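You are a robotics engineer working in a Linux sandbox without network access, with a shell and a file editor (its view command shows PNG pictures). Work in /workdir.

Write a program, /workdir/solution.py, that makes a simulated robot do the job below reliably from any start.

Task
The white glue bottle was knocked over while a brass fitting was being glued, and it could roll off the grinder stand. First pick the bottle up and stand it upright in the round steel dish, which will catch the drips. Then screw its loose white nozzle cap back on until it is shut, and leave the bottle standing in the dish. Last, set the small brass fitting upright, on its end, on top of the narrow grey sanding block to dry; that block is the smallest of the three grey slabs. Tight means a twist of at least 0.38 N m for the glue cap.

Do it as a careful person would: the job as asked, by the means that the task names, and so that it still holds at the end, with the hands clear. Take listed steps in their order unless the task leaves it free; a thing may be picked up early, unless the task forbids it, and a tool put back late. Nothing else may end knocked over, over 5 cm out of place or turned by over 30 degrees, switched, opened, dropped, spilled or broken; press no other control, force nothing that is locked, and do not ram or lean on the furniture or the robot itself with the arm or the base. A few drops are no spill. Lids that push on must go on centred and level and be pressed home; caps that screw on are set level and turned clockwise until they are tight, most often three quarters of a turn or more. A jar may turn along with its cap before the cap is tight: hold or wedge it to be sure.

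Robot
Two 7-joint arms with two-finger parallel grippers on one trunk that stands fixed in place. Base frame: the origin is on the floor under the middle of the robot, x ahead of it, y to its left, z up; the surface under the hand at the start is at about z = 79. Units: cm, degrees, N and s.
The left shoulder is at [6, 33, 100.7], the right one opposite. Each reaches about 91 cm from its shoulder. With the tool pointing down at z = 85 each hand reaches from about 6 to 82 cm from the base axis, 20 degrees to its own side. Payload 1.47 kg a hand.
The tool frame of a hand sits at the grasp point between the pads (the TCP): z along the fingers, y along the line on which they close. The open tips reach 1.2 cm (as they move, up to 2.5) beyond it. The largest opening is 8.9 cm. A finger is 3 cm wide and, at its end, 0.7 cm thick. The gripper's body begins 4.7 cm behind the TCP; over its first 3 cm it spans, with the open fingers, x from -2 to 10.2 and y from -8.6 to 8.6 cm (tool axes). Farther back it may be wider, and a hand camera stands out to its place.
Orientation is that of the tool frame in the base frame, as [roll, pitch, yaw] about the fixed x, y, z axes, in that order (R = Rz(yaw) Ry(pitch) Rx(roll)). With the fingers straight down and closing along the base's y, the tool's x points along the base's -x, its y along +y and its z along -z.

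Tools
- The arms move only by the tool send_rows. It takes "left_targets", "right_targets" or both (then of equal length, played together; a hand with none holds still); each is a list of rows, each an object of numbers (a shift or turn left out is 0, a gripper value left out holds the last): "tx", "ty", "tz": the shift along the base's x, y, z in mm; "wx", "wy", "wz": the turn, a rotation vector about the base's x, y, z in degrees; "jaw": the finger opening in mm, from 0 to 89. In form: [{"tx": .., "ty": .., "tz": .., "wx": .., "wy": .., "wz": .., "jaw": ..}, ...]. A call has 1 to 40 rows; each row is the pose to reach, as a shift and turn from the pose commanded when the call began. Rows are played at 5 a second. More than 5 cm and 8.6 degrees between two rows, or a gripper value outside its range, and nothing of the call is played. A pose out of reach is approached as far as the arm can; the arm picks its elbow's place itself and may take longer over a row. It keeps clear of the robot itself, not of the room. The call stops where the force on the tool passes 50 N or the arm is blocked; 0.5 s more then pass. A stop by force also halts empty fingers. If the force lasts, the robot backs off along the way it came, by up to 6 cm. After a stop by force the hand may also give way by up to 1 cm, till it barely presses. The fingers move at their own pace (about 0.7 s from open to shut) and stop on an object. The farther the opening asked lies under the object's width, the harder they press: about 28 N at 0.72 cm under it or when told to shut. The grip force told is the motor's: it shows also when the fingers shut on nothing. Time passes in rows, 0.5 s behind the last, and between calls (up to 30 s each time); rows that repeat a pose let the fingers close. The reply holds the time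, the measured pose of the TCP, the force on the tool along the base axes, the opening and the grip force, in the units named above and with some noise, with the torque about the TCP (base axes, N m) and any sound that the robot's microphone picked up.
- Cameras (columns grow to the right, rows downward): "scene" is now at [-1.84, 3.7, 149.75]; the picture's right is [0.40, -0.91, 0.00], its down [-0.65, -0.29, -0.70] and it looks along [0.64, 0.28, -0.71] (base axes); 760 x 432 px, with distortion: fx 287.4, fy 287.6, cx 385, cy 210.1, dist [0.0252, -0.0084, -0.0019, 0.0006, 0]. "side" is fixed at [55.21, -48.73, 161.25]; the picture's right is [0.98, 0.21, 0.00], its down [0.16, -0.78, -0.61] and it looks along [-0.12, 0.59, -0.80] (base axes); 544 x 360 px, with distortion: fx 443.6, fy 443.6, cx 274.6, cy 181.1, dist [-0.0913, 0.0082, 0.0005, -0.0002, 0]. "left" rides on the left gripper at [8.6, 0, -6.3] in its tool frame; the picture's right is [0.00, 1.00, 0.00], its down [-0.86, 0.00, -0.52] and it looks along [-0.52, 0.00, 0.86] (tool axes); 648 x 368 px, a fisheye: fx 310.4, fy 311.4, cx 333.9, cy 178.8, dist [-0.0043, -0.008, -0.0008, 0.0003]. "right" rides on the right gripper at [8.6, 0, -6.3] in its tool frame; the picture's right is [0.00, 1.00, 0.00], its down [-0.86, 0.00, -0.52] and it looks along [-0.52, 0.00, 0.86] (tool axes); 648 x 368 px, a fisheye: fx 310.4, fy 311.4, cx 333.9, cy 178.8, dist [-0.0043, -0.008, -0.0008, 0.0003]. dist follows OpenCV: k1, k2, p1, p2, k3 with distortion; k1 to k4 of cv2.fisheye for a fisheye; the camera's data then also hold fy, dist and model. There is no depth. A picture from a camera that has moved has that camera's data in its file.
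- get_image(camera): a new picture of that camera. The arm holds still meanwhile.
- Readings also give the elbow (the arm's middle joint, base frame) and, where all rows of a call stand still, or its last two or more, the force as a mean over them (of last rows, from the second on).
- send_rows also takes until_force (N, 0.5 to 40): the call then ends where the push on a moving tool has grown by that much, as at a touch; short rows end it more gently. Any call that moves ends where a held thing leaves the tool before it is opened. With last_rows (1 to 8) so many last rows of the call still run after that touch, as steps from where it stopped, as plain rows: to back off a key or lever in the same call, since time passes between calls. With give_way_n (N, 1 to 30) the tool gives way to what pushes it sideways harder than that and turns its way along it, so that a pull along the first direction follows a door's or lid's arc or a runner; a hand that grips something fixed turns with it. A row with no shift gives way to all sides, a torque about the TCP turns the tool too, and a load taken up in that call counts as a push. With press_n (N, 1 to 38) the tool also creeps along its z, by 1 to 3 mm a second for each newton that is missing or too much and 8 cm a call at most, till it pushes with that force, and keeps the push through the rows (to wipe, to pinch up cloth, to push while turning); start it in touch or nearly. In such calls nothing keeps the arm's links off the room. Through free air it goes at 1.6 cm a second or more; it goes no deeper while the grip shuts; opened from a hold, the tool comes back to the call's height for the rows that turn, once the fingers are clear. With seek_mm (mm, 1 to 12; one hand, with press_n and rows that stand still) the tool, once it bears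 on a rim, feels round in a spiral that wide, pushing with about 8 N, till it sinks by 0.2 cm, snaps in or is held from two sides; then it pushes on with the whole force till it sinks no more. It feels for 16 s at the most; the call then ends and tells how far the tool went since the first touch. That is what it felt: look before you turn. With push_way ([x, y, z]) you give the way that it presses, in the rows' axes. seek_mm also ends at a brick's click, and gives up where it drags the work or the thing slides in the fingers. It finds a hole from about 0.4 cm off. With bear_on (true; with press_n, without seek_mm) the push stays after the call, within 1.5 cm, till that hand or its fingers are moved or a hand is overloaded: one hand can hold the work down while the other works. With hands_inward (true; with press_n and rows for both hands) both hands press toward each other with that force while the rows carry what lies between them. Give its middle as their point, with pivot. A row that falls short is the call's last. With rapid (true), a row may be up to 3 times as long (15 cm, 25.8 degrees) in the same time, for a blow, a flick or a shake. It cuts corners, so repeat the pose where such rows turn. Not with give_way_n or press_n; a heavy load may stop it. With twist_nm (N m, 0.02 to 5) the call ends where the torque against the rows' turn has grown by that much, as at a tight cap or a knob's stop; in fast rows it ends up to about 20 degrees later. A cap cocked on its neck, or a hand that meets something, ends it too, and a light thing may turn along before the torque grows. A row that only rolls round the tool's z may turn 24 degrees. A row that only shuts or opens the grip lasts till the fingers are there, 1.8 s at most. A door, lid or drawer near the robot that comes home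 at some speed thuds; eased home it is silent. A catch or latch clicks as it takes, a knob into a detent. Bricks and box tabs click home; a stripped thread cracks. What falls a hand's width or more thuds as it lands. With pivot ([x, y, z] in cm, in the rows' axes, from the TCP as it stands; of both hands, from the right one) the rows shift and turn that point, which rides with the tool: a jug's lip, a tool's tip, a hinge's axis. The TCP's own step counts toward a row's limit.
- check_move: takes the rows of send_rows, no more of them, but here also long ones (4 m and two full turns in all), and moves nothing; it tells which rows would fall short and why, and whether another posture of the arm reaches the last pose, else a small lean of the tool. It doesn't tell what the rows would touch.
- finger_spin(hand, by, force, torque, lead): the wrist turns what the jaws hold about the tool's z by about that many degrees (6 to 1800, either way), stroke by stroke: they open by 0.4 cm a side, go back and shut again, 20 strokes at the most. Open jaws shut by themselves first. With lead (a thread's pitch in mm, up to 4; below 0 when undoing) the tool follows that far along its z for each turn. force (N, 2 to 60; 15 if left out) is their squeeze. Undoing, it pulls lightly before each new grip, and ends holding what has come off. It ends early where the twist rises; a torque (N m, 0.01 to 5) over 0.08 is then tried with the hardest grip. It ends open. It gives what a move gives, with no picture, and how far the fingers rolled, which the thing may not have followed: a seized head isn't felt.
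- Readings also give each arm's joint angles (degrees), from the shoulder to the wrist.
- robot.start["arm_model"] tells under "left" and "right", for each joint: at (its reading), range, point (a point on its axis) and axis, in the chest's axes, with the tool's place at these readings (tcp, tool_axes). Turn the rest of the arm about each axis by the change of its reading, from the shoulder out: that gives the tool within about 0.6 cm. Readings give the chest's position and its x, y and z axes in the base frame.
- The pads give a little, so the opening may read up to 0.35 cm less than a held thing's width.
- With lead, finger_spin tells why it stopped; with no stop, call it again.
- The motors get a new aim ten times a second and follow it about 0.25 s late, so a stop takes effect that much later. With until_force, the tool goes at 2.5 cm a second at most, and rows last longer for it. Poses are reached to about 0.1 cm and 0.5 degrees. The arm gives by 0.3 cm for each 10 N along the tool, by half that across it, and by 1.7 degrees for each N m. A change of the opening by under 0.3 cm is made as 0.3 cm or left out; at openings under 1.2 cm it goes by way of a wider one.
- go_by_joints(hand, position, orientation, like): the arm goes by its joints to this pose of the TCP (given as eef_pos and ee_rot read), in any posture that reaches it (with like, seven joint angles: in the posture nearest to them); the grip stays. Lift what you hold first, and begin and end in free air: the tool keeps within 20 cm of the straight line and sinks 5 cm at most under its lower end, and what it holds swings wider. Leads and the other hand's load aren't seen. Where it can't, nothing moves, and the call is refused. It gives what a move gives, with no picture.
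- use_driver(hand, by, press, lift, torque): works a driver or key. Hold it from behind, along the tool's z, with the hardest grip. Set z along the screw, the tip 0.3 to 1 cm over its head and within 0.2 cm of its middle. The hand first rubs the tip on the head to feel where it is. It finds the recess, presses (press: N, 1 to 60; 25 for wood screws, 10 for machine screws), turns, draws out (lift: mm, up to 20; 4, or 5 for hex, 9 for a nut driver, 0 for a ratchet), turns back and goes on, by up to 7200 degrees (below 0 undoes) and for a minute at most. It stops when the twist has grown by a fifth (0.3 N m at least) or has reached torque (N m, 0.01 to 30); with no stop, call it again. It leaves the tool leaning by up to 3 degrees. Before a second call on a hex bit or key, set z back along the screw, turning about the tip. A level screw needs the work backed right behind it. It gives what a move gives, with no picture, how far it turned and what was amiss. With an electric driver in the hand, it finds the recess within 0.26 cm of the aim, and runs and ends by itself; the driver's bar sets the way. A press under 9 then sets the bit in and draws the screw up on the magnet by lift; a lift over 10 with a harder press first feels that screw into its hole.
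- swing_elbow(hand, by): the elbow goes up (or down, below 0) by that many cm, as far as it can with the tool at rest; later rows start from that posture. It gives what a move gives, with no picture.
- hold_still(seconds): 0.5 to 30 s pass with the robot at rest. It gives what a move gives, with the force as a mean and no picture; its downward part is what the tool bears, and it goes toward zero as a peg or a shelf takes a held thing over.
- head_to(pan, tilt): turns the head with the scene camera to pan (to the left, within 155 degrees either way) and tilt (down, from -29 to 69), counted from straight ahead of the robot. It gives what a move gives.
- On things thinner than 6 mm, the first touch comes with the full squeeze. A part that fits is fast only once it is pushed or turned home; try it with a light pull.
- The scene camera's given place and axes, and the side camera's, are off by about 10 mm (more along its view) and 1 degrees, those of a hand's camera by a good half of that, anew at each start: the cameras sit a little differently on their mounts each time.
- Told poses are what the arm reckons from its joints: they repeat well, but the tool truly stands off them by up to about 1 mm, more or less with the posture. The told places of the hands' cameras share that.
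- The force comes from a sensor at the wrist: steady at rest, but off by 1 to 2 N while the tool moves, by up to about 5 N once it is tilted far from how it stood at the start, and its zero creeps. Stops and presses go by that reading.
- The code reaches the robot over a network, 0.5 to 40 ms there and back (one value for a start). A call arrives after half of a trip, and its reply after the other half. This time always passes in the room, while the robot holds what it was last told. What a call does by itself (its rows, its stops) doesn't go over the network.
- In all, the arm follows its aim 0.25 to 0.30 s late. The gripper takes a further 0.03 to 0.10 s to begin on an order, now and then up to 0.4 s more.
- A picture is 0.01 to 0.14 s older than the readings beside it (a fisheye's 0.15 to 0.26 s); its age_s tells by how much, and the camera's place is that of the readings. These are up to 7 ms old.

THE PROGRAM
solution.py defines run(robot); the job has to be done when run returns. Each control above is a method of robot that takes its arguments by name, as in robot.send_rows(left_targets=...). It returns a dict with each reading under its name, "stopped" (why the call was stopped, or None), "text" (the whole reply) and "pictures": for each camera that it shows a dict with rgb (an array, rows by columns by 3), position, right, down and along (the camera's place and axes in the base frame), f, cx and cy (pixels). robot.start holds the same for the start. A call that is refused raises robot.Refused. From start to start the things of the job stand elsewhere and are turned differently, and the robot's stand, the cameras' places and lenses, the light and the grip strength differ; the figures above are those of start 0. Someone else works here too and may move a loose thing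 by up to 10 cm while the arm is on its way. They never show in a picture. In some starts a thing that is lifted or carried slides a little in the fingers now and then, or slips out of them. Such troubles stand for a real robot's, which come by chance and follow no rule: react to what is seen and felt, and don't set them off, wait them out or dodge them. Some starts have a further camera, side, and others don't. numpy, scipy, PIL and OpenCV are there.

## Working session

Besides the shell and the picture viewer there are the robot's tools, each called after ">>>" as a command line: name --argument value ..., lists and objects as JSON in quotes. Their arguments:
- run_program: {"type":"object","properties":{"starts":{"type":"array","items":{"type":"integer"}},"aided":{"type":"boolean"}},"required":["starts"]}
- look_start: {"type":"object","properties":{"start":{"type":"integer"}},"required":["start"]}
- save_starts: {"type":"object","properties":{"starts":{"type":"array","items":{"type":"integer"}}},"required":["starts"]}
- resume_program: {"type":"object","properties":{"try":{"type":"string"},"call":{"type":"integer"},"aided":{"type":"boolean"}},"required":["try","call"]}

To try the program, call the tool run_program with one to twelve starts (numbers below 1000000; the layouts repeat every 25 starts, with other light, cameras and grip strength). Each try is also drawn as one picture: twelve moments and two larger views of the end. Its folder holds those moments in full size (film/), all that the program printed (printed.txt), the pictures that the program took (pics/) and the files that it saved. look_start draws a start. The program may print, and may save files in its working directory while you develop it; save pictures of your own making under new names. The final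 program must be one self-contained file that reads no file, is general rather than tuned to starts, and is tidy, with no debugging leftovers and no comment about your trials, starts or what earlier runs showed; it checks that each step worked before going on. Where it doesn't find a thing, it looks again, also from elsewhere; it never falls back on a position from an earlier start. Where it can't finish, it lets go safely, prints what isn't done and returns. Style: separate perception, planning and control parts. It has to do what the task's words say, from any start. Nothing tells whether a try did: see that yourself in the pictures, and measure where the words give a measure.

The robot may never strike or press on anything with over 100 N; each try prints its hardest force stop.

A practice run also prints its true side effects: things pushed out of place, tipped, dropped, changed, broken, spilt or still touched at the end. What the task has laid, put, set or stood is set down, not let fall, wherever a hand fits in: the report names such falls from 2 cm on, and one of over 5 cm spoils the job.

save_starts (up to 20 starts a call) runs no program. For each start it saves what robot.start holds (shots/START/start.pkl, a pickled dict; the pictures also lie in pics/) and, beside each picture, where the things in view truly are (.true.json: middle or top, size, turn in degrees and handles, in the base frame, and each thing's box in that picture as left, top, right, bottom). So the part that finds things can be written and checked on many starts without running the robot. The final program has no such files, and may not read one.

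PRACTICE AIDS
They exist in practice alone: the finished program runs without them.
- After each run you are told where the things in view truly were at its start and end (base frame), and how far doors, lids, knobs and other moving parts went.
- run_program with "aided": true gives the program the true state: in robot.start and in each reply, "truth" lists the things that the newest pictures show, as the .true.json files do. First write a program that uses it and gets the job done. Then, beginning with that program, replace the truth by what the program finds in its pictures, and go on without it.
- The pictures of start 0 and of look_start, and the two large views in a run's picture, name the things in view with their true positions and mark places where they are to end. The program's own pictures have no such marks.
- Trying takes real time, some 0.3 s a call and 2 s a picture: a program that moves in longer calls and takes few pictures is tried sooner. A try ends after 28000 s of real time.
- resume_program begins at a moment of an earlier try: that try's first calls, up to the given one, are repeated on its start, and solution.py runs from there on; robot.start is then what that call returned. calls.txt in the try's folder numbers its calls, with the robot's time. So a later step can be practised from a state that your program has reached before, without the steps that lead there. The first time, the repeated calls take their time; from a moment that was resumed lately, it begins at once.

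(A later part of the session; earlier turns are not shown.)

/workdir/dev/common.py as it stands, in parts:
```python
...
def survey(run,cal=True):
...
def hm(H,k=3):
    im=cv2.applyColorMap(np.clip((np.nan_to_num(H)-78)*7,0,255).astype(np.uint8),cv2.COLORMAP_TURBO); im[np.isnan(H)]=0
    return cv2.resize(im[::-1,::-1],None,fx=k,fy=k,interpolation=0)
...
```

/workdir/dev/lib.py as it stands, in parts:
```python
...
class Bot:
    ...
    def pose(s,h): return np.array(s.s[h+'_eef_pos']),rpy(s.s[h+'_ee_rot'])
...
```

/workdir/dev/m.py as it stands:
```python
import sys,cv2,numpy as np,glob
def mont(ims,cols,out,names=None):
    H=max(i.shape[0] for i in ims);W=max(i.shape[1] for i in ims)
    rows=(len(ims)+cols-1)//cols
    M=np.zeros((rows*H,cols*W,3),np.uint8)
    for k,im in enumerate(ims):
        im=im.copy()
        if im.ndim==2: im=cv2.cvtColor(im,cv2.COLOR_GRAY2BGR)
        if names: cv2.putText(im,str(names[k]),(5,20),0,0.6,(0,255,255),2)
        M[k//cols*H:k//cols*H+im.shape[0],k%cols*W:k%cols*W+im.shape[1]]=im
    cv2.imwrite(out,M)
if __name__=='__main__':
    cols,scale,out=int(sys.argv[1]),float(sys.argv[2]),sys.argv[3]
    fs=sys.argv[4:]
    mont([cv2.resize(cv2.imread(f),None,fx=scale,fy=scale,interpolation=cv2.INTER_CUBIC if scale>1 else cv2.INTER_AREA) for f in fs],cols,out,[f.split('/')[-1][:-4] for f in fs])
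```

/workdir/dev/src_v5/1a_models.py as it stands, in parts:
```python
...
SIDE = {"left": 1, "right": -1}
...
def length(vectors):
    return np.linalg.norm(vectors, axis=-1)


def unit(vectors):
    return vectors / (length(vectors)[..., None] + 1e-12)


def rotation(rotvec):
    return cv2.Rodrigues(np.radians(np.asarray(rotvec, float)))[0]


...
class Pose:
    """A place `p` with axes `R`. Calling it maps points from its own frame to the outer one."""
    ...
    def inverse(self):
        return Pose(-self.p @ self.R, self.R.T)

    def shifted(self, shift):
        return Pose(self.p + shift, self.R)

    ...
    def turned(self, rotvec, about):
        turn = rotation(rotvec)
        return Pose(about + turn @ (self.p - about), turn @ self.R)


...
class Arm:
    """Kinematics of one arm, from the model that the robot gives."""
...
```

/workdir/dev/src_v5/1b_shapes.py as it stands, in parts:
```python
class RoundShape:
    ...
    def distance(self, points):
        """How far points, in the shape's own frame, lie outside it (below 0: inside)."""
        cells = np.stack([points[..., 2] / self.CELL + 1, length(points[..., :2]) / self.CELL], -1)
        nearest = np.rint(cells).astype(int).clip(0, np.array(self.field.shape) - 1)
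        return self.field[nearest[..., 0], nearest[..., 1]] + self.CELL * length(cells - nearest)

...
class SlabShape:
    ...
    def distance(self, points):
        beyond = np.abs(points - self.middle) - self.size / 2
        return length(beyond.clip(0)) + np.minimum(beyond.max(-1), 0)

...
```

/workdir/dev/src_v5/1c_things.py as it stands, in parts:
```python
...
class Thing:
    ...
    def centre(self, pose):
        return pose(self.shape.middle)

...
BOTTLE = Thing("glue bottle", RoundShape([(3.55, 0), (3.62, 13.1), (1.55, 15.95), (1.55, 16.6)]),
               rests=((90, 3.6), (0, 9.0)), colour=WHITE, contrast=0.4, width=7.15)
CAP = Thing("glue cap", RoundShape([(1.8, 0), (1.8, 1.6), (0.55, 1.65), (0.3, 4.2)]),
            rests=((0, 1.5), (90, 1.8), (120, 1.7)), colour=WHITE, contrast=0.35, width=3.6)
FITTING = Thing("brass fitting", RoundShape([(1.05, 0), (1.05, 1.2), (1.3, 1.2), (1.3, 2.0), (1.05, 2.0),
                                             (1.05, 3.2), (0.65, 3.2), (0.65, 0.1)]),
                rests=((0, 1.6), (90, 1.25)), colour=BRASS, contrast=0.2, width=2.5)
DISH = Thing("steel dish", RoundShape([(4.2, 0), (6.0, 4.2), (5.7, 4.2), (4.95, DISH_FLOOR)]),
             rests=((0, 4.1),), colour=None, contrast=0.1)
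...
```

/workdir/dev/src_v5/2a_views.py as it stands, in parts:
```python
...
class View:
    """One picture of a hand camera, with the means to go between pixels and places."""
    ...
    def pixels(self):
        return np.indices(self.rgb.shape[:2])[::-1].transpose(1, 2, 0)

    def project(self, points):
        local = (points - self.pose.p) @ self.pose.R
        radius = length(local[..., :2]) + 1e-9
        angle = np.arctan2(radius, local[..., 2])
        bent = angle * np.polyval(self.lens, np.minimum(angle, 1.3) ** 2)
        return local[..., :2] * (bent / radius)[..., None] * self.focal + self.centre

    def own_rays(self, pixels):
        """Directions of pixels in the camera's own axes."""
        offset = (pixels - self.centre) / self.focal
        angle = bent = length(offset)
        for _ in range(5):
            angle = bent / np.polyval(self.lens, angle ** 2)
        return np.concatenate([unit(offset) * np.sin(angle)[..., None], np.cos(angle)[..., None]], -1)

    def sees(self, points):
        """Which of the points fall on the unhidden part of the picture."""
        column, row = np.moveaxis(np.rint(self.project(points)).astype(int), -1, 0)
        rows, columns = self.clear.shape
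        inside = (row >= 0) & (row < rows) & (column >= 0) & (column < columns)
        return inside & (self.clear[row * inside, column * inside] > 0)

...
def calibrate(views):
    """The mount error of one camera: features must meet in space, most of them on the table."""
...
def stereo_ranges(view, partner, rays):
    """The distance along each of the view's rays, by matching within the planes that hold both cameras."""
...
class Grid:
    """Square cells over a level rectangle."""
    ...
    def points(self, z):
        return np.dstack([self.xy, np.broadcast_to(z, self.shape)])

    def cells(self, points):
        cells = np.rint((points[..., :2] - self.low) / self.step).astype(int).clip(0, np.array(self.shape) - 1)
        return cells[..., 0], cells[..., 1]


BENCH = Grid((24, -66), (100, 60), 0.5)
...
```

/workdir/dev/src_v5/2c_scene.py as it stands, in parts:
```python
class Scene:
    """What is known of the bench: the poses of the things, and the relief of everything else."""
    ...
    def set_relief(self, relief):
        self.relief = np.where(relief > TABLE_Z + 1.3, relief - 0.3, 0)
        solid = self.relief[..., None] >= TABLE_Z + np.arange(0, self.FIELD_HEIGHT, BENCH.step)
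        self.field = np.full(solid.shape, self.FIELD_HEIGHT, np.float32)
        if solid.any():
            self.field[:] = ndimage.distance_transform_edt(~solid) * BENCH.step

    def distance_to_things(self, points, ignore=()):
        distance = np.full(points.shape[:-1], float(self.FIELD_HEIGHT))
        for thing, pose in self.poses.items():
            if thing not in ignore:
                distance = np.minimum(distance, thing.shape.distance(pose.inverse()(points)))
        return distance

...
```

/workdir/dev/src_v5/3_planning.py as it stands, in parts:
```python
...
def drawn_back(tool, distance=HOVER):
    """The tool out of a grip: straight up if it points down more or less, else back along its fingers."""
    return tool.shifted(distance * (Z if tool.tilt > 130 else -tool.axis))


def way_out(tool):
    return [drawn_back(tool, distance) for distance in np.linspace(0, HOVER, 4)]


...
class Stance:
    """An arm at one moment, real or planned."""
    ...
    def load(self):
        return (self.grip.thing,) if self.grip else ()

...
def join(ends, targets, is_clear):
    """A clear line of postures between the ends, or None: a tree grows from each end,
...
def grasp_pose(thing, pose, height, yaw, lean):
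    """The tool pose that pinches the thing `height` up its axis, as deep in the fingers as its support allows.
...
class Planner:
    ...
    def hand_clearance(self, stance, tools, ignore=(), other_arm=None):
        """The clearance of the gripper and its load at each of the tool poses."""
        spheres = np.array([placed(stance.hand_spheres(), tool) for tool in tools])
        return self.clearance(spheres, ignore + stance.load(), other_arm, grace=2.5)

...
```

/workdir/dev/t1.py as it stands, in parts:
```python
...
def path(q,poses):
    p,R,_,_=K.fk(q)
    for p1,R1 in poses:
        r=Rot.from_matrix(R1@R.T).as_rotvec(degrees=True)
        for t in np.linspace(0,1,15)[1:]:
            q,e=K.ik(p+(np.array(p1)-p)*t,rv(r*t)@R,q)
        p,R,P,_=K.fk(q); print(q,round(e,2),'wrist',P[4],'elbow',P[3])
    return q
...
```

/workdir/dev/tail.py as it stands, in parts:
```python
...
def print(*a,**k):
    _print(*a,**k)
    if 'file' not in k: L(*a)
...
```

>>> run_program --starts '[633327,744408,855519,966617]'

```text
start 633327: the program ran to its end; ended at 898 s after 629 calls; force stops 0; side effects: none; picture: runs/031_start633327/film.png
truly, at the start (base frame, cm): wood glue bottle middle [44.3, 10.1, 82.6], turned -90.0 degrees; steel parts dish middle [60.3, -6.7, 81.1], turned 90.0 degrees; brass fitting middle [55.0, 6.0, 80.6], turned -90.0 degrees; grey sanding block middle [78.2, 1.6, 84.0], turned -145.0 degrees; tool rest middle [58.6, -18.5, 88.0], slid to 0.0 (shut 0.0, open 2.2); eye shield middle [67.0, -18.4, 106.1], turned to 0.0 degrees (shut 100.0, open 0.0); tool rest clamp knob middle [57.7, -22.1, 87.1], turned to 180.0 degrees (shut 0.0, open 180.0); glue cap middle [45.0, -10.0, 81.1], turned -90.0 degrees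; grinding wheel middle [69.2, -18.7, 89.7], turned to 0.0 degrees (shut 0.0, open 360.0); grinder switch middle [60.7, -29.5, 82.1], turned to -14.0 degrees (shut -14.0, open 14.0); fittings box middle [65.2, 16.6, 89.0], turned -57.0 degrees; belt roller middle [42.9, -40.3, 87.9], turned to 0.0 degrees (shut 0.0, open 360.0); concrete paver middle [62.4, 33.7, 81.5], turned -57.0 degrees; clear fittings pack middle [71.1, 16.1, 86.8], turned -57.0 degrees; grey lapping stone middle [68.5, 37.7, 85.5], turned -31.0 degrees; wide pine packer middle [78.2, 1.8, 80.5], turned -145.0 degrees
truly, at the end (base frame, cm): wood glue bottle middle [59.5, -6.6, 88.7], turned 165.0 degrees; steel parts dish middle [60.3, -6.7, 81.1], turned 90.0 degrees; brass fitting middle [64.2, 3.8, 80.6], turned -93.0 degrees; grey sanding block middle [78.2, 1.6, 84.0], turned -145.0 degrees; belt roller middle [42.9, -40.3, 87.9], turned to 0.0 degrees (shut 0.0, open 360.0); quench pot middle [47.0, -60.0, 83.5], turned -90.0 degrees
truly, parts that move: tool rest slides from 0 (shut) to 22 (open) mm: 0 at the start, 0 to 0 on the way, 0 at the end; eye shield turns from 100 (shut) to 0 (open) degrees: 0 at the start, 0 to 0 on the way, 0 at the end; tool rest clamp knob turns from 0 (shut) to 180 (open) degrees: 180 at the start, 180 to 180 on the way, 180 at the end; grinding wheel turns from 0 (shut) to 360 (open) degrees: 0 at the start, 0 to 0 on the way, 0 at the end; grinder switch turns from -14 (shut) to 14 (open) degrees: -14 at the start, -14 to -14 on the way, -14 at the end; belt roller turns from 0 (shut) to 360 (open) degrees: 0 at the start, 0 to 0 on the way, 0 at the end
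done: stand the glue bottle in the dish
cap tightened to 0.49 N m
done: screw the cap on
setback: there is no clear way to a grip
setback: there is no clear way to a grip
setback: there is no clear way to a grip
setback: there is no clear way to a grip
setback: there is no clear way to a grip
setback: there is no clear way to a grip
setback: there is no clear way to a grip
not done: stand the brass fitting on the block

start 744408: the program ran to its end; ended at 434 s after 255 calls; force stops 0; side effects: none; picture: runs/031_start744408/film.png
truly, at the start (base frame, cm): wood glue bottle middle [34.3, 5.1, 82.6], turned -90.0 degrees; steel parts dish middle [44.8, -15.5, 81.1], turned -7.0 degrees; brass fitting middle [45.0, 1.0, 80.6], turned -90.0 degrees; grey sanding block middle [68.1, -3.3, 84.0], turned -145.0 degrees; eye shield middle [57.0, -23.4, 106.1], turned to 0.0 degrees (shut 100.0, open 0.0); tool rest middle [48.6, -23.5, 88.0], slid to 0.0 (shut 0.0, open 2.2); tool rest clamp knob middle [47.7, -27.1, 87.1], turned to 180.0 degrees (shut 0.0, open 180.0); glue cap middle [35.0, -15.0, 81.1], turned -90.0 degrees; fittings box middle [55.2, 11.6, 89.0], turned -57.0 degrees; grinding wheel middle [59.2, -23.7, 89.7], turned to 0.0 degrees (shut 0.0, open 360.0); belt roller middle [32.9, -45.3, 87.9], turned to 0.0 degrees (shut 0.0, open 360.0); grinder switch middle [50.7, -34.5, 82.1], turned to -14.0 degrees (shut -14.0, open 14.0); clear fittings pack middle [61.1, 11.1, 86.8], turned -57.0 degrees; concrete paver middle [52.4, 28.7, 81.5], turned -57.0 degrees; grey lapping stone middle [58.5, 32.7, 85.5], turned -31.0 degrees
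truly, at the end (base frame, cm): wood glue bottle middle [45.0, -15.4, 88.7], turned 141.0 degrees; steel parts dish middle [44.8, -15.5, 81.1], turned -7.0 degrees; brass fitting middle [65.3, -5.2, 87.6], turned -107.0 degrees; grey sanding block middle [68.2, -3.4, 84.0], turned -145.0 degrees; belt roller middle [32.9, -45.3, 87.9], turned to 0.0 degrees (shut 0.0, open 360.0); glue cap middle [45.0, -15.4, 99.2], turned -24.0 degrees; tool rest clamp knob middle [47.7, -27.1, 87.1], turned to 180.0 degrees (shut 0.0, open 180.0); eye shield middle [57.0, -23.4, 106.1], turned to 0.0 degrees (shut 100.0, open 0.0); tool rest middle [48.6, -23.5, 88.0], slid to 0.0 (shut 0.0, open 2.2); rusty steel wedge middle [46.5, 59.0, 90.7], turned -12.0 degrees; grinder switch middle [50.7, -34.5, 82.1], turned to -14.0 degrees (shut -14.0, open 14.0); quench pot middle [37.0, -65.0, 83.5], turned -90.0 degrees; concrete paver middle [52.4, 28.7, 81.5], turned -57.0 degrees; grey lapping stone middle [58.5, 32.7, 85.5], turned -31.0 degrees; grinding wheel middle [59.2, -23.7, 89.7], turned to 0.0 degrees (shut 0.0, open 360.0)
truly, parts that move: eye shield turns from 100 (shut) to 0 (open) degrees: 0 at the start, 0 to 0 on the way, 0 at the end; tool rest slides from 0 (shut) to 22 (open) mm: 0 at the start, 0 to 0 on the way, 0 at the end; tool rest clamp knob turns from 0 (shut) to 180 (open) degrees: 180 at the start, 180 to 180 on the way, 180 at the end; grinding wheel turns from 0 (shut) to 360 (open) degrees: 0 at the start, 0 to 0 on the way, 0 at the end; belt roller turns from 0 (shut) to 360 (open) degrees: 0 at the start, 0 to 0 on the way, 0 at the end; grinder switch turns from -14 (shut) to 14 (open) degrees: -14 at the start, -14 to -14 on the way, -14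 at the end
done: stand the glue bottle in the dish
cap tightened to 0.56 N m
done: screw the cap on
done: stand the brass fitting on the block

start 855519: the program ran to its end; ended at 340 s after 208 calls; force stops 0; side effects: none; picture: runs/031_start855519/film.png
truly, at the start (base frame, cm): wood glue bottle middle [39.3, 5.1, 82.6], turned -90.0 degrees; steel parts dish middle [39.5, -28.7, 81.1], turned 72.0 degrees; brass fitting middle [50.0, 1.0, 80.6], turned -90.0 degrees; grey sanding block middle [73.1, -3.4, 84.0], turned -145.0 degrees; tool rest middle [53.6, -23.5, 88.0], slid to 0.0 (shut 0.0, open 2.2); eye shield middle [62.0, -23.4, 106.1], turned to 0.0 degrees (shut 100.0, open 0.0); tool rest clamp knob middle [52.7, -27.1, 87.1], turned to 180.0 degrees (shut 0.0, open 180.0); glue cap middle [40.0, -15.0, 81.1], turned -90.0 degrees; fittings box middle [60.2, 11.6, 89.0], turned -57.0 degrees; grinding wheel middle [64.2, -23.7, 89.7], turned to 0.0 degrees (shut 0.0, open 360.0); clear fittings pack middle [66.1, 11.1, 86.8], turned -57.0 degrees; concrete paver middle [57.4, 28.7, 81.5], turned -57.0 degrees; grinder switch middle [55.7, -34.5, 82.1], turned to -14.0 degrees (shut -14.0, open 14.0); belt roller middle [37.9, -45.3, 87.9], turned to 0.0 degrees (shut 0.0, open 360.0); grey lapping stone middle [63.5, 32.7, 85.5], turned -31.0 degrees; orange rag middle [77.4, -15.2, 83.1], its own corners [[68.6, -10.3, 79.5], [67.3, -19.6, 79.2], [88.5, -23.3, 80.3], [87.2, -2.5, 81.0]], 49% lying open
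truly, at the end (base frame, cm): wood glue bottle middle [39.7, -28.7, 88.7], turned 129.0 degrees; steel parts dish middle [39.5, -28.7, 81.1], turned 72.0 degrees; brass fitting middle [70.3, -5.3, 87.6], turned -126.0 degrees; grey sanding block middle [73.1, -3.4, 84.0], turned -145.0 degrees; glue cap middle [39.7, -28.7, 99.2], turned -95.0 degrees; belt roller middle [37.9, -45.3, 87.9], turned to 0.0 degrees (shut 0.0, open 360.0); tool rest clamp knob middle [52.7, -27.1, 87.1], turned to 180.0 degrees (shut 0.0, open 180.0); tool rest middle [53.6, -23.5, 88.0], slid to 0.0 (shut 0.0, open 2.2); rusty steel wedge middle [51.5, 59.0, 90.7], turned -12.0 degrees; eye shield middle [62.0, -23.4, 106.1], turned to 0.0 degrees (shut 100.0, open 0.0); grinder switch middle [55.7, -34.5, 82.1], turned to -14.0 degrees (shut -14.0, open 14.0); quench pot middle [42.0, -65.0, 83.5], turned -90.0 degrees
truly, parts that move: tool rest slides from 0 (shut) to 22 (open) mm: 0 at the start, 0 to 0 on the way, 0 at the end; eye shield turns from 100 (shut) to 0 (open) degrees: 0 at the start, 0 to 0 on the way, 0 at the end; tool rest clamp knob turns from 0 (shut) to 180 (open) degrees: 180 at the start, 180 to 180 on the way, 180 at the end; grinding wheel turns from 0 (shut) to 360 (open) degrees: 0 at the start, 0 to 0 on the way, 0 at the end; grinder switch turns from -14 (shut) to 14 (open) degrees: -14 at the start, -14 to -14 on the way, -14 at the end; belt roller turns from 0 (shut) to 360 (open) degrees: 0 at the start, 0 to 0 on the way, 0 at the end
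done: stand the glue bottle in the dish
cap tightened to 0.55 N m
done: screw the cap on
done: stand the brass fitting on the block

start 966617: the program ran to its end; ended at 343 s after 218 calls; force stops 0; side effects: none; picture: runs/031_start966617/film.png
truly, at the start (base frame, cm): wood glue bottle middle [39.3, 10.1, 82.6], turned -90.0 degrees; steel parts dish middle [50.0, -5.7, 81.1], turned -11.0 degrees; brass fitting middle [50.0, 6.0, 80.6], turned -90.0 degrees; grey sanding block middle [73.2, 1.6, 84.0], turned -145.0 degrees; fittings box middle [60.2, 16.6, 89.0], turned -57.0 degrees; concrete paver middle [57.4, 33.7, 81.5], turned -57.0 degrees; eye shield middle [62.0, -18.4, 106.1], turned to 0.0 degrees (shut 100.0, open 0.0); grey lapping stone middle [63.5, 37.7, 85.5], turned -31.0 degrees; tool rest middle [53.6, -18.5, 88.0], slid to 0.0 (shut 0.0, open 2.2); clear fittings pack middle [66.1, 16.1, 86.8], turned -57.0 degrees; tool rest clamp knob middle [52.7, -22.1, 87.1], turned to 180.0 degrees (shut 0.0, open 180.0); glue cap middle [40.0, -10.0, 81.1], turned -90.0 degrees; grinding wheel middle [64.2, -18.7, 89.7], turned to 0.0 degrees (shut 0.0, open 360.0); belt roller middle [37.9, -40.3, 87.9], turned to 0.0 degrees (shut 0.0, open 360.0); grinder switch middle [55.7, -29.5, 82.1], turned to -14.0 degrees (shut -14.0, open 14.0); rusty steel wedge middle [51.5, 64.0, 90.7], turned -12.0 degrees
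truly, at the end (base frame, cm): wood glue bottle middle [50.2, -5.8, 88.7], turned 141.0 degrees; steel parts dish middle [50.0, -5.7, 81.1], turned -11.0 degrees; brass fitting middle [70.5, -0.1, 87.6], turned -58.0 degrees; grey sanding block middle [73.2, 1.6, 84.0], turned -145.0 degrees; belt roller middle [37.9, -40.3, 87.9], turned to 0.0 degrees (shut 0.0, open 360.0); tool rest clamp knob middle [52.7, -22.1, 87.1], turned to 180.0 degrees (shut 0.0, open 180.0); quench pot middle [42.0, -60.0, 83.5], turned -90.0 degrees; tool rest middle [53.6, -18.5, 88.0], slid to 0.0 (shut 0.0, open 2.2); glue cap middle [50.2, -5.8, 99.2], turned 10.0 degrees; eye shield middle [62.0, -18.4, 106.1], turned to 0.0 degrees (shut 100.0, open 0.0); rusty steel wedge middle [51.5, 64.0, 90.7], turned -12.0 degrees
truly, parts that move: eye shield turns from 100 (shut) to 0 (open) degrees: 0 at the start, 0 to 0 on the way, 0 at the end; tool rest slides from 0 (shut) to 22 (open) mm: 0 at the start, 0 to 0 on the way, 0 at the end; tool rest clamp knob turns from 0 (shut) to 180 (open) degrees: 180 at the start, 180 to 180 on the way, 180 at the end; grinding wheel turns from 0 (shut) to 360 (open) degrees: 0 at the start, 0 to 0 on the way, 0 at the end; belt roller turns from 0 (shut) to 360 (open) degrees: 0 at the start, 0 to 0 on the way, 0 at the end; grinder switch turns from -14 (shut) to 14 (open) degrees: -14 at the start, -14 to -14 on the way, -14 at the end
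done: stand the glue bottle in the dish
cap tightened to 0.53 N m
done: screw the cap on
done: stand the brass fitting on the block
```

```bash
cd /workdir; cd runs; for r in 031_start633327 031_start744408; do ls $r/pics/*.png | grep -v /000 | tail -n +21 | head -28 | sed 's/.*\/\([0-9]*\)_\(.\).*/\1\2/' | tr '\n' ' '; echo; done; python3 ../dev/m.py 3 0.72 /tmp/a.png $(ls 031_start633327/pics/*.png | grep -v /000 | sed -n '33,41p')
```

```text
095r 100r 117l 123l 125r 142r 144r 150r 155r 167l 171l 176r 218r 220r 232l 237l 240l 251l 254l 257l 260l 263l 266l 269l 272l 276l 280l 288r 
098r 103r 118l 121r 138r 140r 151l 156l 162l 174l 183r 188r 201l 205l 209r 245r 247r 257l 261l 272l 275l 279l 286l 
```

View /tmp/a.png

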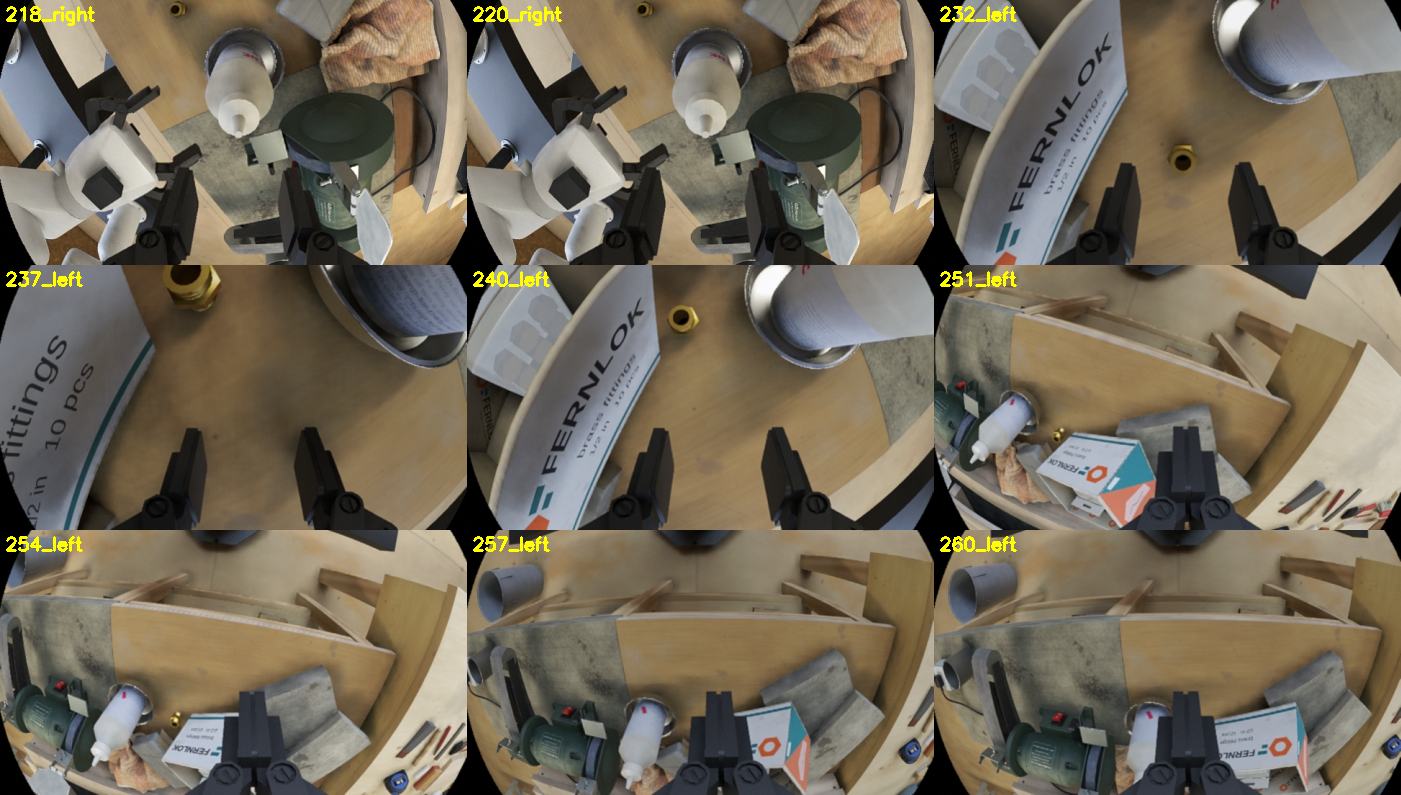

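```bash
cd /workdir && sed -n '/^def finger_reach/,/^class Arm/p' src/1a_models.py src/1b_shapes.py | head -70; sed -n '/^def tidied/,$p' src/2a_views.py; sed -n '60,80p' dev/common.py; grep -n "^BENCH\|^WORK_AREA" src/*.py
cat >> dev/common.py <<'E'
def png_view(f,opening,mount=np.zeros(6)):
    j=json.load(open(f[:-4]+'.json')); j['rgb']=cv2.imread(f)[...,::-1]
    cam=Pose(j['position'],Rotation.from_matrix(np.array([j[k] for k in('right','down','along')]).T).as_matrix())
    c=Pose([8.6,0,-6.3],Rotation.from_matrix(np.array([[0,1,0],[-.86,0,-.52],[-.52,0,.86]]).T).as_matrix())
    return View(f[:-4].split('_')[-1],j,cam@c.inverse(),opening,mount,np.array([[0,0,0,1.]]))
def png_scene(run,first,earlier=None):
    """planner for the survey made of 20 pictures from index `first` of a clean run (cached)"""
    fs=[f for f in sorted(glob.glob(f'/workdir/runs/{run}/pics/*.png')) if '/000' not in f]; c=f'/workdir/dev/cache_{run}_{first}.pkl'
    if not os.path.exists(c):
        V=[png_view(f,0) for f in fs[:20]]; M={h:calibrate([v for v in V if v.hand==h]) for h in SIDE}
        V=[png_view(f,0,M[f[:-4].split('_')[-1]]) for f in fs[first:first+20]]; S=Scene(); S.poses=dict(earlier or {}); S.survey(V)
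        pickle.dump((M,S.relief,S.table,{t.name:(p.p,p.R) for t,p in S.poses.items()}),open(c,'wb'))
    M,H,T,P=pickle.load(open(c,'rb')); S=Scene(); S.set_relief(H+0.3); S.table=T; S.poses={t:Pose(*P[t.name]) for t in N if t.name in P}
    st=pickle.load(open('/workdir/shots/2/start.pkl','rb'))
    return Planner({h:Arm(st,h) for h in SIDE},S)
E
cat > /tmp/n1.py <<'E'
exec(open('/workdir/dev/common.py').read())
ims=[]
for first in (0,37):
    pl=png_scene('031_start633327',first,first and pl.scene.poses); S=pl.scene; print({t.name:t.centre(p).round(1) for t,p in S.poses.items()})
    im=hm(np.where(S.relief>0,S.relief,79),6); c=np.array(BENCH.cells(np.array([64.2,3.8,80]))); u=((BENCH.shape[1]-c[1]-.5)*6,(BENCH.shape[0]-c[0]-.5)*6)
    cv2.circle(im,(int(u[0]),int(u[1])),int(1.3/BENCH.step*6),(255,255,255),1); ims.append(im[max(0,int(u[1])-250):int(u[1])+250,int(u[0])-330:int(u[0])+330])
mont(ims,2,'/tmp/a.png')
E
time python3 /tmp/n1.py
```

```text
def finger_reach(opening):
    """How far the fingertips stand out beyond the TCP."""
    return np.interp(opening, [2.0, 4.0, 6.0, FULL_OPENING], [2.5, 2.35, 2.05, 1.2])


@lru_cache(maxsize=64)
def gripper_spheres(opening):
    """The gripper with its camera as spheres in the tool frame."""
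    tip = finger_reach(opening)
    parts = [capsule([0, 0, -10], [0, 0, -16], 4.2), capsule([5, 0, -12], [7.5, 0, -10], 2.2)]
    for side in (-1, 1):
        pad = side * (opening / 2 + 0.5)
        parts += [capsule([x, pad, tip - 0.55], [x, pad + side * 0.2, tip - 4.5], 0.6) for x in (-1, 1)]
        parts += [capsule([0, pad + side * 1.0, tip - 5.5], [0, pad + side * 2.0, tip - 7.5], 1.7),
                  capsule([0, pad + side * 1.5, tip - 8.0], [0, side * 4.0, -10.5], 2.0),
                  [[0, side * 2.0, -9.5, 3.8], [-4.5, side * 1.3, -10.5, 2.9], [9.0, side * 0.8, -7.2, 2.7]]]
    return np.vstack(parts)


class Arm:
def tidied(relief):
    """The relief with unseen cells filled from their neighbours, and without stray specks."""
    nearest_seen = ndimage.distance_transform_edt(np.isnan(relief), return_distances=False, return_indices=True)
    relief = relief[tuple(nearest_seen)]
    relief = np.minimum(relief, ndimage.rank_filter(relief, -4, size=5))
    return np.where(relief < TABLE_Z + 6, ndimage.grey_opening(relief, 4), relief)


def worst(pl,A,ignore=()):
    d=pl.scene.distance(A[...,:3],ignore)-A[...,3]; i=np.unravel_index(d.argmin(),d.shape); return f"{d.min():.1f} index{[int(k) for k in i]} at{A[i]}"
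def draw(pl,stances,k=7):
    """top view of relief, things and arms"""
    S=pl.scene; im=cv2.resize(hm(S.relief+0.3,1),None,fx=k/2,fy=k/2,interpolation=0); im=np.pad(im,((0,25*k),(0,0),(0,0)))
    px=lambda p:(int((BENCH.xy[-1,-1][1]-p[1])*k),int((BENCH.xy[-1,-1][0]-p[0])*k))
    for t,p in S.poses.items():
        for q in p(t.shape.surface): cv2.circle(im,px(q),1,(255,255,255),-1)
    for st in stances:
        for s in sorted(pl.spheres(st).tolist(),key=lambda s:s[2]):
            c=cv2.applyColorMap(np.uint8([[np.clip((s[2]-s[3]-78)*7,0,255)]]),cv2.COLORMAP_TURBO)[0,0].tolist(); cv2.circle(im,px(s),int(s[3]*k),c,1)
    return im[15*k:,10*k:-10*k]
src/2a_views.py:146:BENCH = Grid((24, -66), (100, 60), 0.5)
src/2a_views.py:147:WORK_AREA = Grid((24, -50), (88, 46), 0.25)
{'glue bottle': array([44.3, 10.1, 82.6]), 'glue cap': array([ 44.9, -10. ,  81.1]), 'brass fitting': array([55. ,  6. , 80.6]), 'steel dish': array([60.2, -6.7, 81.1]), 'sanding block': array([77.6,  1.5, 83.7])}
{'glue bottle': array([59.4, -6.6, 88.7]), 'glue cap': array([59.5, -6.6, 99.1]), 'brass fitting': array([64.2,  3.8, 80.6]), 'steel dish': array([60.2, -6.7, 81.1]), 'sanding block': array([77.7,  1.6, 83.7])}
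real	1m31.819s
user	2m0.473s
sys	0m11.315s
```

View /tmp/a.png

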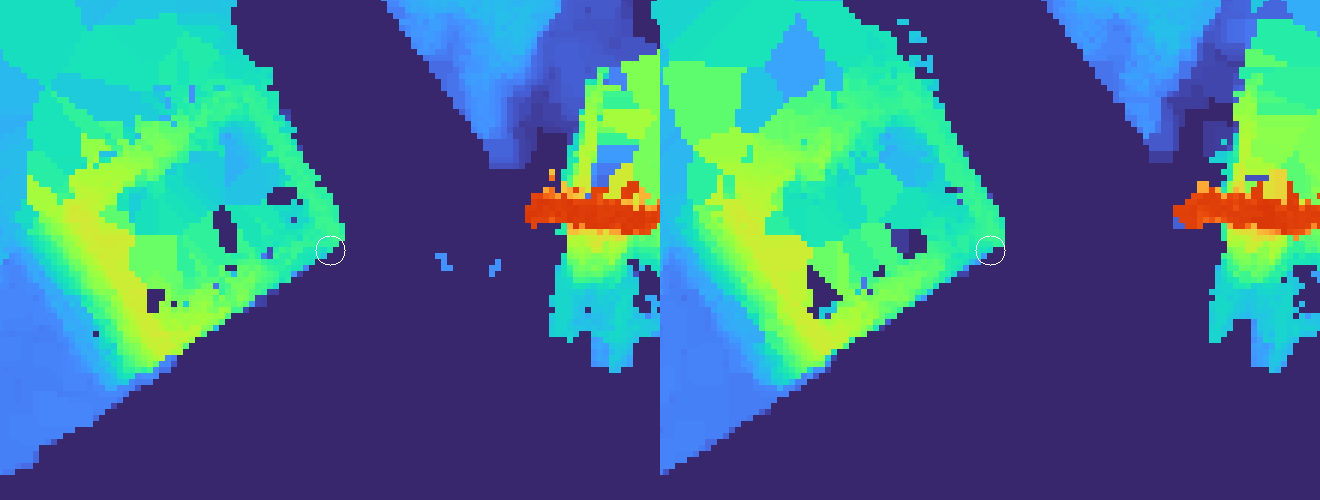

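```bash
cd /workdir && python3 - <<'E'
import json,glob
for f in sorted(glob.glob('shots/2/pics/*.true.json'))[:4]:
    d=json.load(open(f)); d=d if isinstance(d,list) else d.get('things',d)
    for t in d:
        if 'box' in t['name']: print({k:v for k,v in t.items()}); break
    else: continue
    break
E
sed -n '/^def measure_relief/,/^def without/p' src/2a_views.py; sed -n '/^def stereo/,/^class Grid/p' src/2a_views.py; grep -n "^def \|^class " src/2a_views.py
```

```text
{'name': 'fittings box', 'centre': [65.2, 16.6, 89.0], 'size': [19.0, 14.2, 14.0], 'yaw': -57.0, 'tilt': 22, 'foot_top_z': [79.0, 99.1], 'box': [94, 157, 330, 381]}
def measure_relief(views):
    """The height of the topmost surface over each cell of BENCH; NaN where nothing was seen."""
    def remoteness(a, b):
        apart = length(a.pose.p - b.pose.p)
        return apart + 15 * length(a.pose.axis - b.pose.axis) + 100 * (apart < 3)

    scans, cloud = [], []
    low, high = [*BENCH.low, TABLE_Z - 1], [*BENCH.xy[-1, -1], 130]
    for view in views:
        rays = view.own_rays(view.pixels()) @ view.pose.R.T
        for partner in sorted(views, key=lambda other: remoteness(view, other))[:2]:
            if remoteness(view, partner) < 20:
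                ranges = stereo_ranges(view, partner, rays).astype(np.float32)
                scans.append((view, ranges))
                points = (view.pose.p + rays * ranges[..., None])[::2, ::2].reshape(-1, 3)
                cloud.append(points[((points > low) & (points < high)).all(1)])
    cloud = np.concatenate(cloud)
    cloud = cloud[np.unique(np.floor(cloud / 0.4) @ [1, 1e3, 1e6], return_index=True)[1]]
    support, conflict = np.zeros((2, len(cloud)))
    for view, ranges in scans:
        seen = view.sees(cloud)
        column, row = np.rint(view.project(cloud[seen])).astype(int).T
        beyond = ranges[row, column] - length(cloud[seen] - view.pose.p)
        support[seen] += np.abs(beyond) < 0.6
        conflict[seen] += beyond > 1.5
    cloud = cloud[(support >= 3) & (support > conflict)]
    relief = np.full(BENCH.shape, np.nan)
    np.fmax.at(relief, BENCH.cells(cloud), cloud[:, 2])
    return relief


def without(relief, surface):
def stereo_ranges(view, partner, rays):
    """The distance along each of the view's rays, by matching within the planes that hold both cameras."""
    per_radian, disparities = 300, 160
    base = partner.pose.p - view.pose.p
    normal = unit(np.cross(view.pose.axis, base))
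    axes = np.array([unit(base), normal, np.cross(unit(base), normal)])
    local = rays @ axes.T
    along, around = np.arcsin(local[..., 0].clip(-1, 1)), np.arctan2(local[..., 1], local[..., 2])
    origin = np.array([along.min() - disparities / per_radian, around.min()])
    a, b = np.meshgrid(np.arange(origin[0], along.max(), 1 / per_radian),
                       np.arange(origin[1], around.max(), 1 / per_radian))
    directions = np.dstack([np.sin(a), np.cos(a) * np.sin(b), np.cos(a) * np.cos(b)]) @ axes
    images, clear = [], []
    for each in (view, partner):
        pixels = each.project(each.pose.p + directions)
        images.append(sample((255 * (each.smooth / 255) ** 0.7).astype(np.uint8), pixels))
        clear.append(sample(each.clear, pixels, cv2.INTER_NEAREST) > 0)
    matcher = cv2.StereoSGBM_create(0, disparities, 3, P1=150, P2=1200, disp12MaxDiff=1, uniquenessRatio=10,
                                    speckleWindowSize=120, speckleRange=2, preFilterCap=31,
                                    mode=cv2.STEREO_SGBM_MODE_HH4)
    bands = zip(*(np.array_split(image, len(image) // 400 + 1) for image in images))   # to save memory
    shift = np.vstack([matcher.compute(*pair) for pair in bands]).astype(np.float32) / 16
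    source = (np.arange(shift.shape[1]) - shift).clip(0, shift.shape[1] - 1).astype(int)
    shift[~clear[0] | ~np.take_along_axis(clear[1], source, 1)] = 0
    parallax = sample(shift, (np.dstack([along, around]) - origin) * per_radian, cv2.INTER_NEAREST) / per_radian
    return np.where(parallax > 0.01, length(base) * np.cos(along - parallax) / np.sin(parallax.clip(0.01)), np.nan)


class Grid:
5:class View:
61:def sample(image, pixels, mode=cv2.INTER_LINEAR):
65:def calibrate(views):
102:def stereo_ranges(view, partner, rays):
130:class Grid:
150:def measure_relief(views):
181:def without(relief, surface):
189:def tidied(relief):
```

```bash
cd /workdir && cat > /tmp/n2.py <<'E'
exec(open('/workdir/dev/common.py').read())
pl=png_scene('031_start633327',37); S=pl.scene
def best(choices,opening):
    tools=[t for t,c in choices(FITTING,S.poses[FITTING])]; st=Stance('left',tools[0],opening)
    return max(pl.hand_clearance(st,way_out(t),(FITTING,)).min() for t in tools)
print('rows x from +10 to -10, columns y from +10 to -10;  o normal grip, r rough only, X none')
for dx in range(10,-11,-2):
    row=''
    for dy in range(10,-11,-2):
        p=np.array([55.+dx,6+dy,79]); S.poses[FITTING]=Pose(p)
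        if np.hypot(dx,dy)>10.3: row+='  '; continue
        if S.distance_to_things((p+Z)[None],(FITTING,))[0]<1.3: row+='d '; continue
        under=S.distance((p+Z)[None],(FITTING,))[0]<1.3
        row+=('o' if best(grasp_choices,4.9)>0.1 else 'r' if best(rough_grasp_choices,4.9)>0.1 else 'u' if under else 'X')+' '
    print(row,flush=True)
E
time python3 /tmp/n2.py
```

```text
rows x from +10 to -10, columns y from +10 to -10;  o normal grip, r rough only, X none
        u u u         
    u u u u u X X     
  u u u u u X X X d   
  u u u r o o X X d   
u u u o o o o o o d d 
u X o o o o o o o o d 
o o o o o o o o o o o 
  o o o o o o o o o   
  o o o o o o o o o   
    o o o o o o o     
        o o o         
real	0m11.144s
user	0m10.998s
sys	0m0.320s
```

```bash
cd /workdir && cat > /tmp/n3.py <<'E'
exec(open('/workdir/dev/common.py').read())
pl=png_scene('031_start633327',37); S=pl.scene
BOX=Pose([65.2,16.6,89.0],rotation(-57*Z)@rotation(22*Y)); HALF=np.array([9.5,7.1,7.0])
def boxd(p):
    q=np.abs(BOX.inverse()(p))-HALF; return length(q.clip(0))+q.max(-1).clip(None,0)
H0=S.relief.copy()
near=np.min([boxd(BENCH.points(z)) for z in range(80,100,2)],0)<2.5
def use(true):
    S.set_relief(np.where(near&true&(BENCH.xy[...,1]<22),0,H0)+0.3); S.__dict__.pop('distance',None)
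    if true: f=S.distance; S.distance=lambda p,ignore=():np.minimum(f(p,ignore),boxd(p))
def tools_for(pose,sides,heights):
    for yaw,lean,side,h in itertools.product(range(0,360,10),range(-70,71,10),sides,heights):
        t=grasp_pose(FITTING,pose,h,yaw,lean)
        yield t.turned(side*unit(np.cross(t.R[:,1],Z)),pose(h*Z)).shifted(abs(side)/60*Z)
def best(tools,opening,exits):
    st=Stance('left',tools[0],opening); c=pl.hand_clearance(st,tools,(FITTING,)); b=-9
    for i in np.argsort(-c)[:40]:
        for e in exits(tools[i]):
            if c[i]>b: b=max(b,pl.hand_clearance(st,[tools[i].shifted(d*e) for d in(0,1.5,3,6,9)],(FITTING,)).min())
    return b
old=lambda t:[unit(drawn_back(t).p-t.p)]
new=lambda t:[Z,-t.axis,unit(-t.axis*(X+Y)+.3*Z)]
P=[np.array([55.+dx,6+dy,79]) for dx in range(10,-3,-2) for dy in range(10,-11,-2) if np.hypot(dx,dy)<10.3]
P=[p for p in P if boxd(p+3*Z)>1.5 and S.distance_to_things((p+Z)[None],(FITTING,))[0]>1.6]+[np.array([64.2,3.8,79])]
if __name__=='__main__':
  print('        pos      | relief: base narrow +exits +side +high | true box: same')
  for p in P:
    S.poses[FITTING]=Pose(p); row=[]
    for true in(False,True):
        use(true); T=list(tools_for(Pose(p),(0,),(1.6,)))
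        row+=[best(T,4.9,old)]
        if not true and row[0]>0.5: break
        row+=[best(T,3.7,old),best(T,3.7,new),best(list(tools_for(Pose(p),(0,-15,15),(1.6,))),3.7,new),best(list(tools_for(Pose(p),(0,-15,15),(1.6,2.5))),3.7,new)]
    if len(row)>1: print(p[:2],' '.join(f'{x:5.1f}' for x in row[:5]),'|',' '.join(f'{x:5.1f}' for x in row[5:]),flush=True)
  print(len(P))
E
time python3 /tmp/n3.py
```

```text
        pos      | relief: base narrow +exits +side +high | true box: same
[65.  4.]  -9.0  -9.0  -9.0  -9.0  -9.0 |  -1.2  -1.0  -0.9  -0.1  -0.0
[63.  4.]  -7.8  -9.0  -9.0  -8.4  -7.5 |  -0.9  -0.5  -0.5  -0.3  -0.3
[63.  2.]  -1.7  -1.7  -1.7  -0.6  -0.6 |  -0.7  -0.5  -0.2   0.2   0.2
[63.  0.]  -0.9  -0.7  -0.7  -0.7  -0.5 |  -0.9  -0.7  -0.6  -0.6  -0.5
[61.  6.]  -4.3  -2.5  -2.5  -2.5  -2.2 |   0.1   0.1   0.1   0.5   0.5
[61.  4.]  -0.1  -0.1  -0.1   0.3   0.3 |  -0.0   0.3   0.3   1.1   1.1
[61.  2.]  -0.4   0.1   0.1   0.2   0.2 |  -0.4   0.1   0.1   0.3   0.3
[61.  0.]  -0.6  -0.4  -0.3  -0.3  -0.1 |  -0.6  -0.4  -0.2  -0.2  -0.1
[59. 10.]  -9.0  -9.0  -9.0  -9.0  -9.0 |  -0.1  -0.2  -0.2  -0.1  -0.1
[59.  8.]   0.1   0.0   0.0   0.0   0.0 |   1.0   0.9   0.9   0.9   0.9
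[59.  2.]   0.1   0.4   0.4   0.8   0.8 |   0.1   0.6   0.6   1.3   1.3
[59.  0.]  -0.5  -0.4  -0.3  -0.2  -0.2 |  -0.5  -0.4  -0.3  -0.1  -0.1
[57. 12.]  -0.2  -6.0  -6.0  -0.5  -0.5 |   0.8   0.6   0.6   0.8   0.8
[55. 16.]  -9.0  -9.0  -9.0  -9.0  -9.0 |   1.2   1.1   1.1   1.1   1.1
[55. 14.]  -0.1   0.1   0.1   0.1   0.1 |   1.7   1.6   1.6   1.6   1.6
[55. -2.]   0.5   0.1   0.2   0.2   0.2 |   0.5   0.1   0.2   0.2   0.2
[64.2  3.8]  -3.9  -9.0  -9.0  -8.7  -8.6 |  -1.1  -0.7  -0.5  -0.4  -0.4
43
real	0m50.765s
user	0m46.362s
sys	0m4.543s
```

```bash
cd /workdir; for r in runs/01[5-9]* runs/02[0-3]*; do grep -h "find brass\|still brass" $r/log.txt 2>/dev/null | grep -o "true \[.*" | uniq | head -3 | tr '\n' ' ' | sed 's/true //g' | awk -v r=${r#runs/} '{if (NF>3 && $6 ~ /80/) print r,$0}'; done
cat > /tmp/n4.py <<'E'
__name__='x'; exec(open('/tmp/n3.py').read())
B0=dict(S.poses)
P=[np.array([55.+dx,6+dy,79]) for dx in range(-10,11,2) for dy in range(10,-11,-2) if 4<np.hypot(dx,dy)<10.3]
P=[p for p in P if boxd(p+3*Z)>1.4]
print('dish offset: n | blocked now | +narrow,side,exits | +true box | no bottle: now, +ext, +true')
for off in((5.3,-12.7),(0,-11.7),(2.9,-16.7),(3.3,-14),(1.2,-13.7),(-.3,-16.5),(2.1,-15.4)):
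    sh=np.array([55+off[0],6+off[1],79])-B0[DISH].p; S.poses={**B0,DISH:B0[DISH].shifted(sh),BOTTLE:Pose(B0[DISH].p+sh+1.4*Z),CAP:Pose(B0[DISH].p+sh+18*Z)}
    Q=[p for p in P if S.distance_to_things((p+3*Z)[None],(FITTING,))[0]>1.5]; out=[len(Q)]; left=Q
    for nb in (0,1):
        if nb: S.poses.pop(BOTTLE); S.poses.pop(CAP)
        rest=left
        for true,sides,op,ex in((False,(0,),4.9,old),(False,(0,-15,15),3.7,new),(True,(0,-15,15),3.7,new)):
            use(true); rest=[p for p in rest if best(list(tools_for(Pose(p),sides,(1.6,))),op,ex)<=0.1]; out.append(len(rest))
            if not nb and not true: left=rest
    print(off,out,[tuple((p[:2]-[55,6]).astype(int).tolist()) for p in rest],flush=True)
E
time python3 /tmp/n4.py
```

```text
015_start5 [50.0, 6.0, 80.6] [43.6, 6.2, 80.6] [73.2, 1.5, 87.6] 
017_start1 [45.0, 11.0, 80.6] [46.2, 12.5, 80.2] [47.0, 14.9, 80.2] 
017_start19 [58.3, -2.1, 80.6] [55.9, -1.2, 80.6] [53.3, -3.1, 80.2] 
017_start24 [50.0, 11.0, 80.6] [41.3, 13.2, 80.2] [43.1, 12.2, 80.2] 
017_start9 [45.0, 11.0, 80.6] [49.0, 10.4, 80.6] [68.0, 6.5, 87.6] 
018_start3 [45.0, 11.0, 80.6] [40.5, 14.4, 80.6] [43.1, 19.5, 80.2] 
023_start0 [50.0, 6.0, 80.6] [50.0, 5.8, 80.6] [72.7, 1.5, 87.6] 
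023_start1 [45.0, 11.0, 80.6] [37.6, 5.1, 80.6] [68.1, 6.3, 87.6] 
dish offset: n | blocked now | +narrow,side,exits | +true box | no bottle: now, +ext, +true
(5.3, -12.7) [55, 11, 8, 4, 7, 7, 3] [(4, 4), (8, -6), (10, -2)]
(0, -11.7) [49, 16, 11, 5, 9, 8, 2] [(4, 4), (6, -8)]
(2.9, -16.7) [61, 10, 7, 2, 6, 6, 2] [(4, 4), (8, -2)]
(3.3, -14) [55, 12, 9, 2, 6, 6, 1] [(4, 4)]
(1.2, -13.7) [55, 14, 9, 4, 6, 6, 2] [(4, 4), (6, 0)]
(-0.3, -16.5) [59, 9, 7, 2, 6, 6, 2] [(4, 4), (8, -2)]
(2.1, -15.4) [59, 12, 8, 3, 6, 6, 1] [(4, 4)]
real	1m44.315s
user	1m38.417s
sys	0m6.047s
```

```bash
cd /workdir && cp -r src dev/src_v6 && cat > /tmp/n5.py <<'E'
exec(open('/workdir/dev/common.py').read())
run='031_start633327'
fs=[f for f in sorted(glob.glob(f'/workdir/runs/{run}/pics/*.png')) if '/000' not in f]
def scans_of(views):
    def remoteness(a, b):
        apart = length(a.pose.p - b.pose.p)
        return apart + 15 * length(a.pose.axis - b.pose.axis) + 100 * (apart < 3)
    for view in views:
        rays = view.own_rays(view.pixels()) @ view.pose.R.T
        for partner in sorted(views, key=lambda other: remoteness(view, other))[:2]:
            if remoteness(view, partner) < 20: yield view, stereo_ranges(view, partner, rays).astype(np.float32)
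for first in(0,37):
    M=pickle.load(open(f'/workdir/dev/cache_{run}_{first}.pkl','rb'))[0]
    V=[png_view(f,0,M[f[:-4].split('_')[-1]]) for f in fs[first:first+20]]; SC=list(scans_of(V))
    G=Grid((48,-20),(80,28),0.5); zs=np.arange(80.5,96,0.5); P=np.array([G.points(z) for z in zs]); Q=P.reshape(-1,3); B=[]
    for v,r in SC:
        b=np.full(len(Q),np.nan,np.float16); s=v.sees(Q); c,w=np.rint(v.project(Q[s])).astype(int).T; b[s]=r[w,c]-length(Q[s]-v.pose.p); B.append(b.reshape(P.shape[:-1]))
    pickle.dump((P,np.array(B)),open(f'/tmp/beyond{first}.pkl','wb'))
E
time python3 /tmp/n5.py; cat > /tmp/n6.py <<'E'
__name__='x'; exec(open('/tmp/n3.py').read())
ims=[];names=[]
for first in(0,37):
    P,B=pickle.load(open(f'/tmp/beyond{first}.pkl','rb')); H=png_scene('031_start633327',first).scene.relief[BENCH.cells(P[0])]
    past=(B>1.0).sum(0); at=(np.abs(B)<0.6).sum(0); d=boxd(P)
    free=np.logical_and.accumulate((past>=2)&(past>at),0); solid=(P[...,2]<=H)
    print(first,'carved',(solid&free).sum(),'of which inside box',(solid&free&(d<0)).sum(),'deepest',d[solid&free].min())
    for k in(3,9,15,21):
        im=np.zeros(P.shape[1:3]+(3,),np.uint8); im[solid[k]]=(150,150,150); im[solid[k]&free[k]]=(0,200,0); im[solid[k]&~free[k]&(past[k]>=2)&(past[k]>at[k])]=(200,100,0); im[np.abs(d[k])<0.25]=(0,0,255)
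        ims.append(cv2.resize(im[::-1,::-1],None,fx=3.6,fy=3.6,interpolation=0)); names.append(f'{first} z{P[k,0,0,2]}')
mont(ims,4,'/tmp/a.png',names)
E
python3 /tmp/n6.py
```

```text
0 carved 5387 of which inside box 82 deepest -1.568316538846915
37 carved 4398 of which inside box 18 deepest -1.4518403811533105
real	0m52.398s
user	1m3.193s
sys	0m12.929s
```

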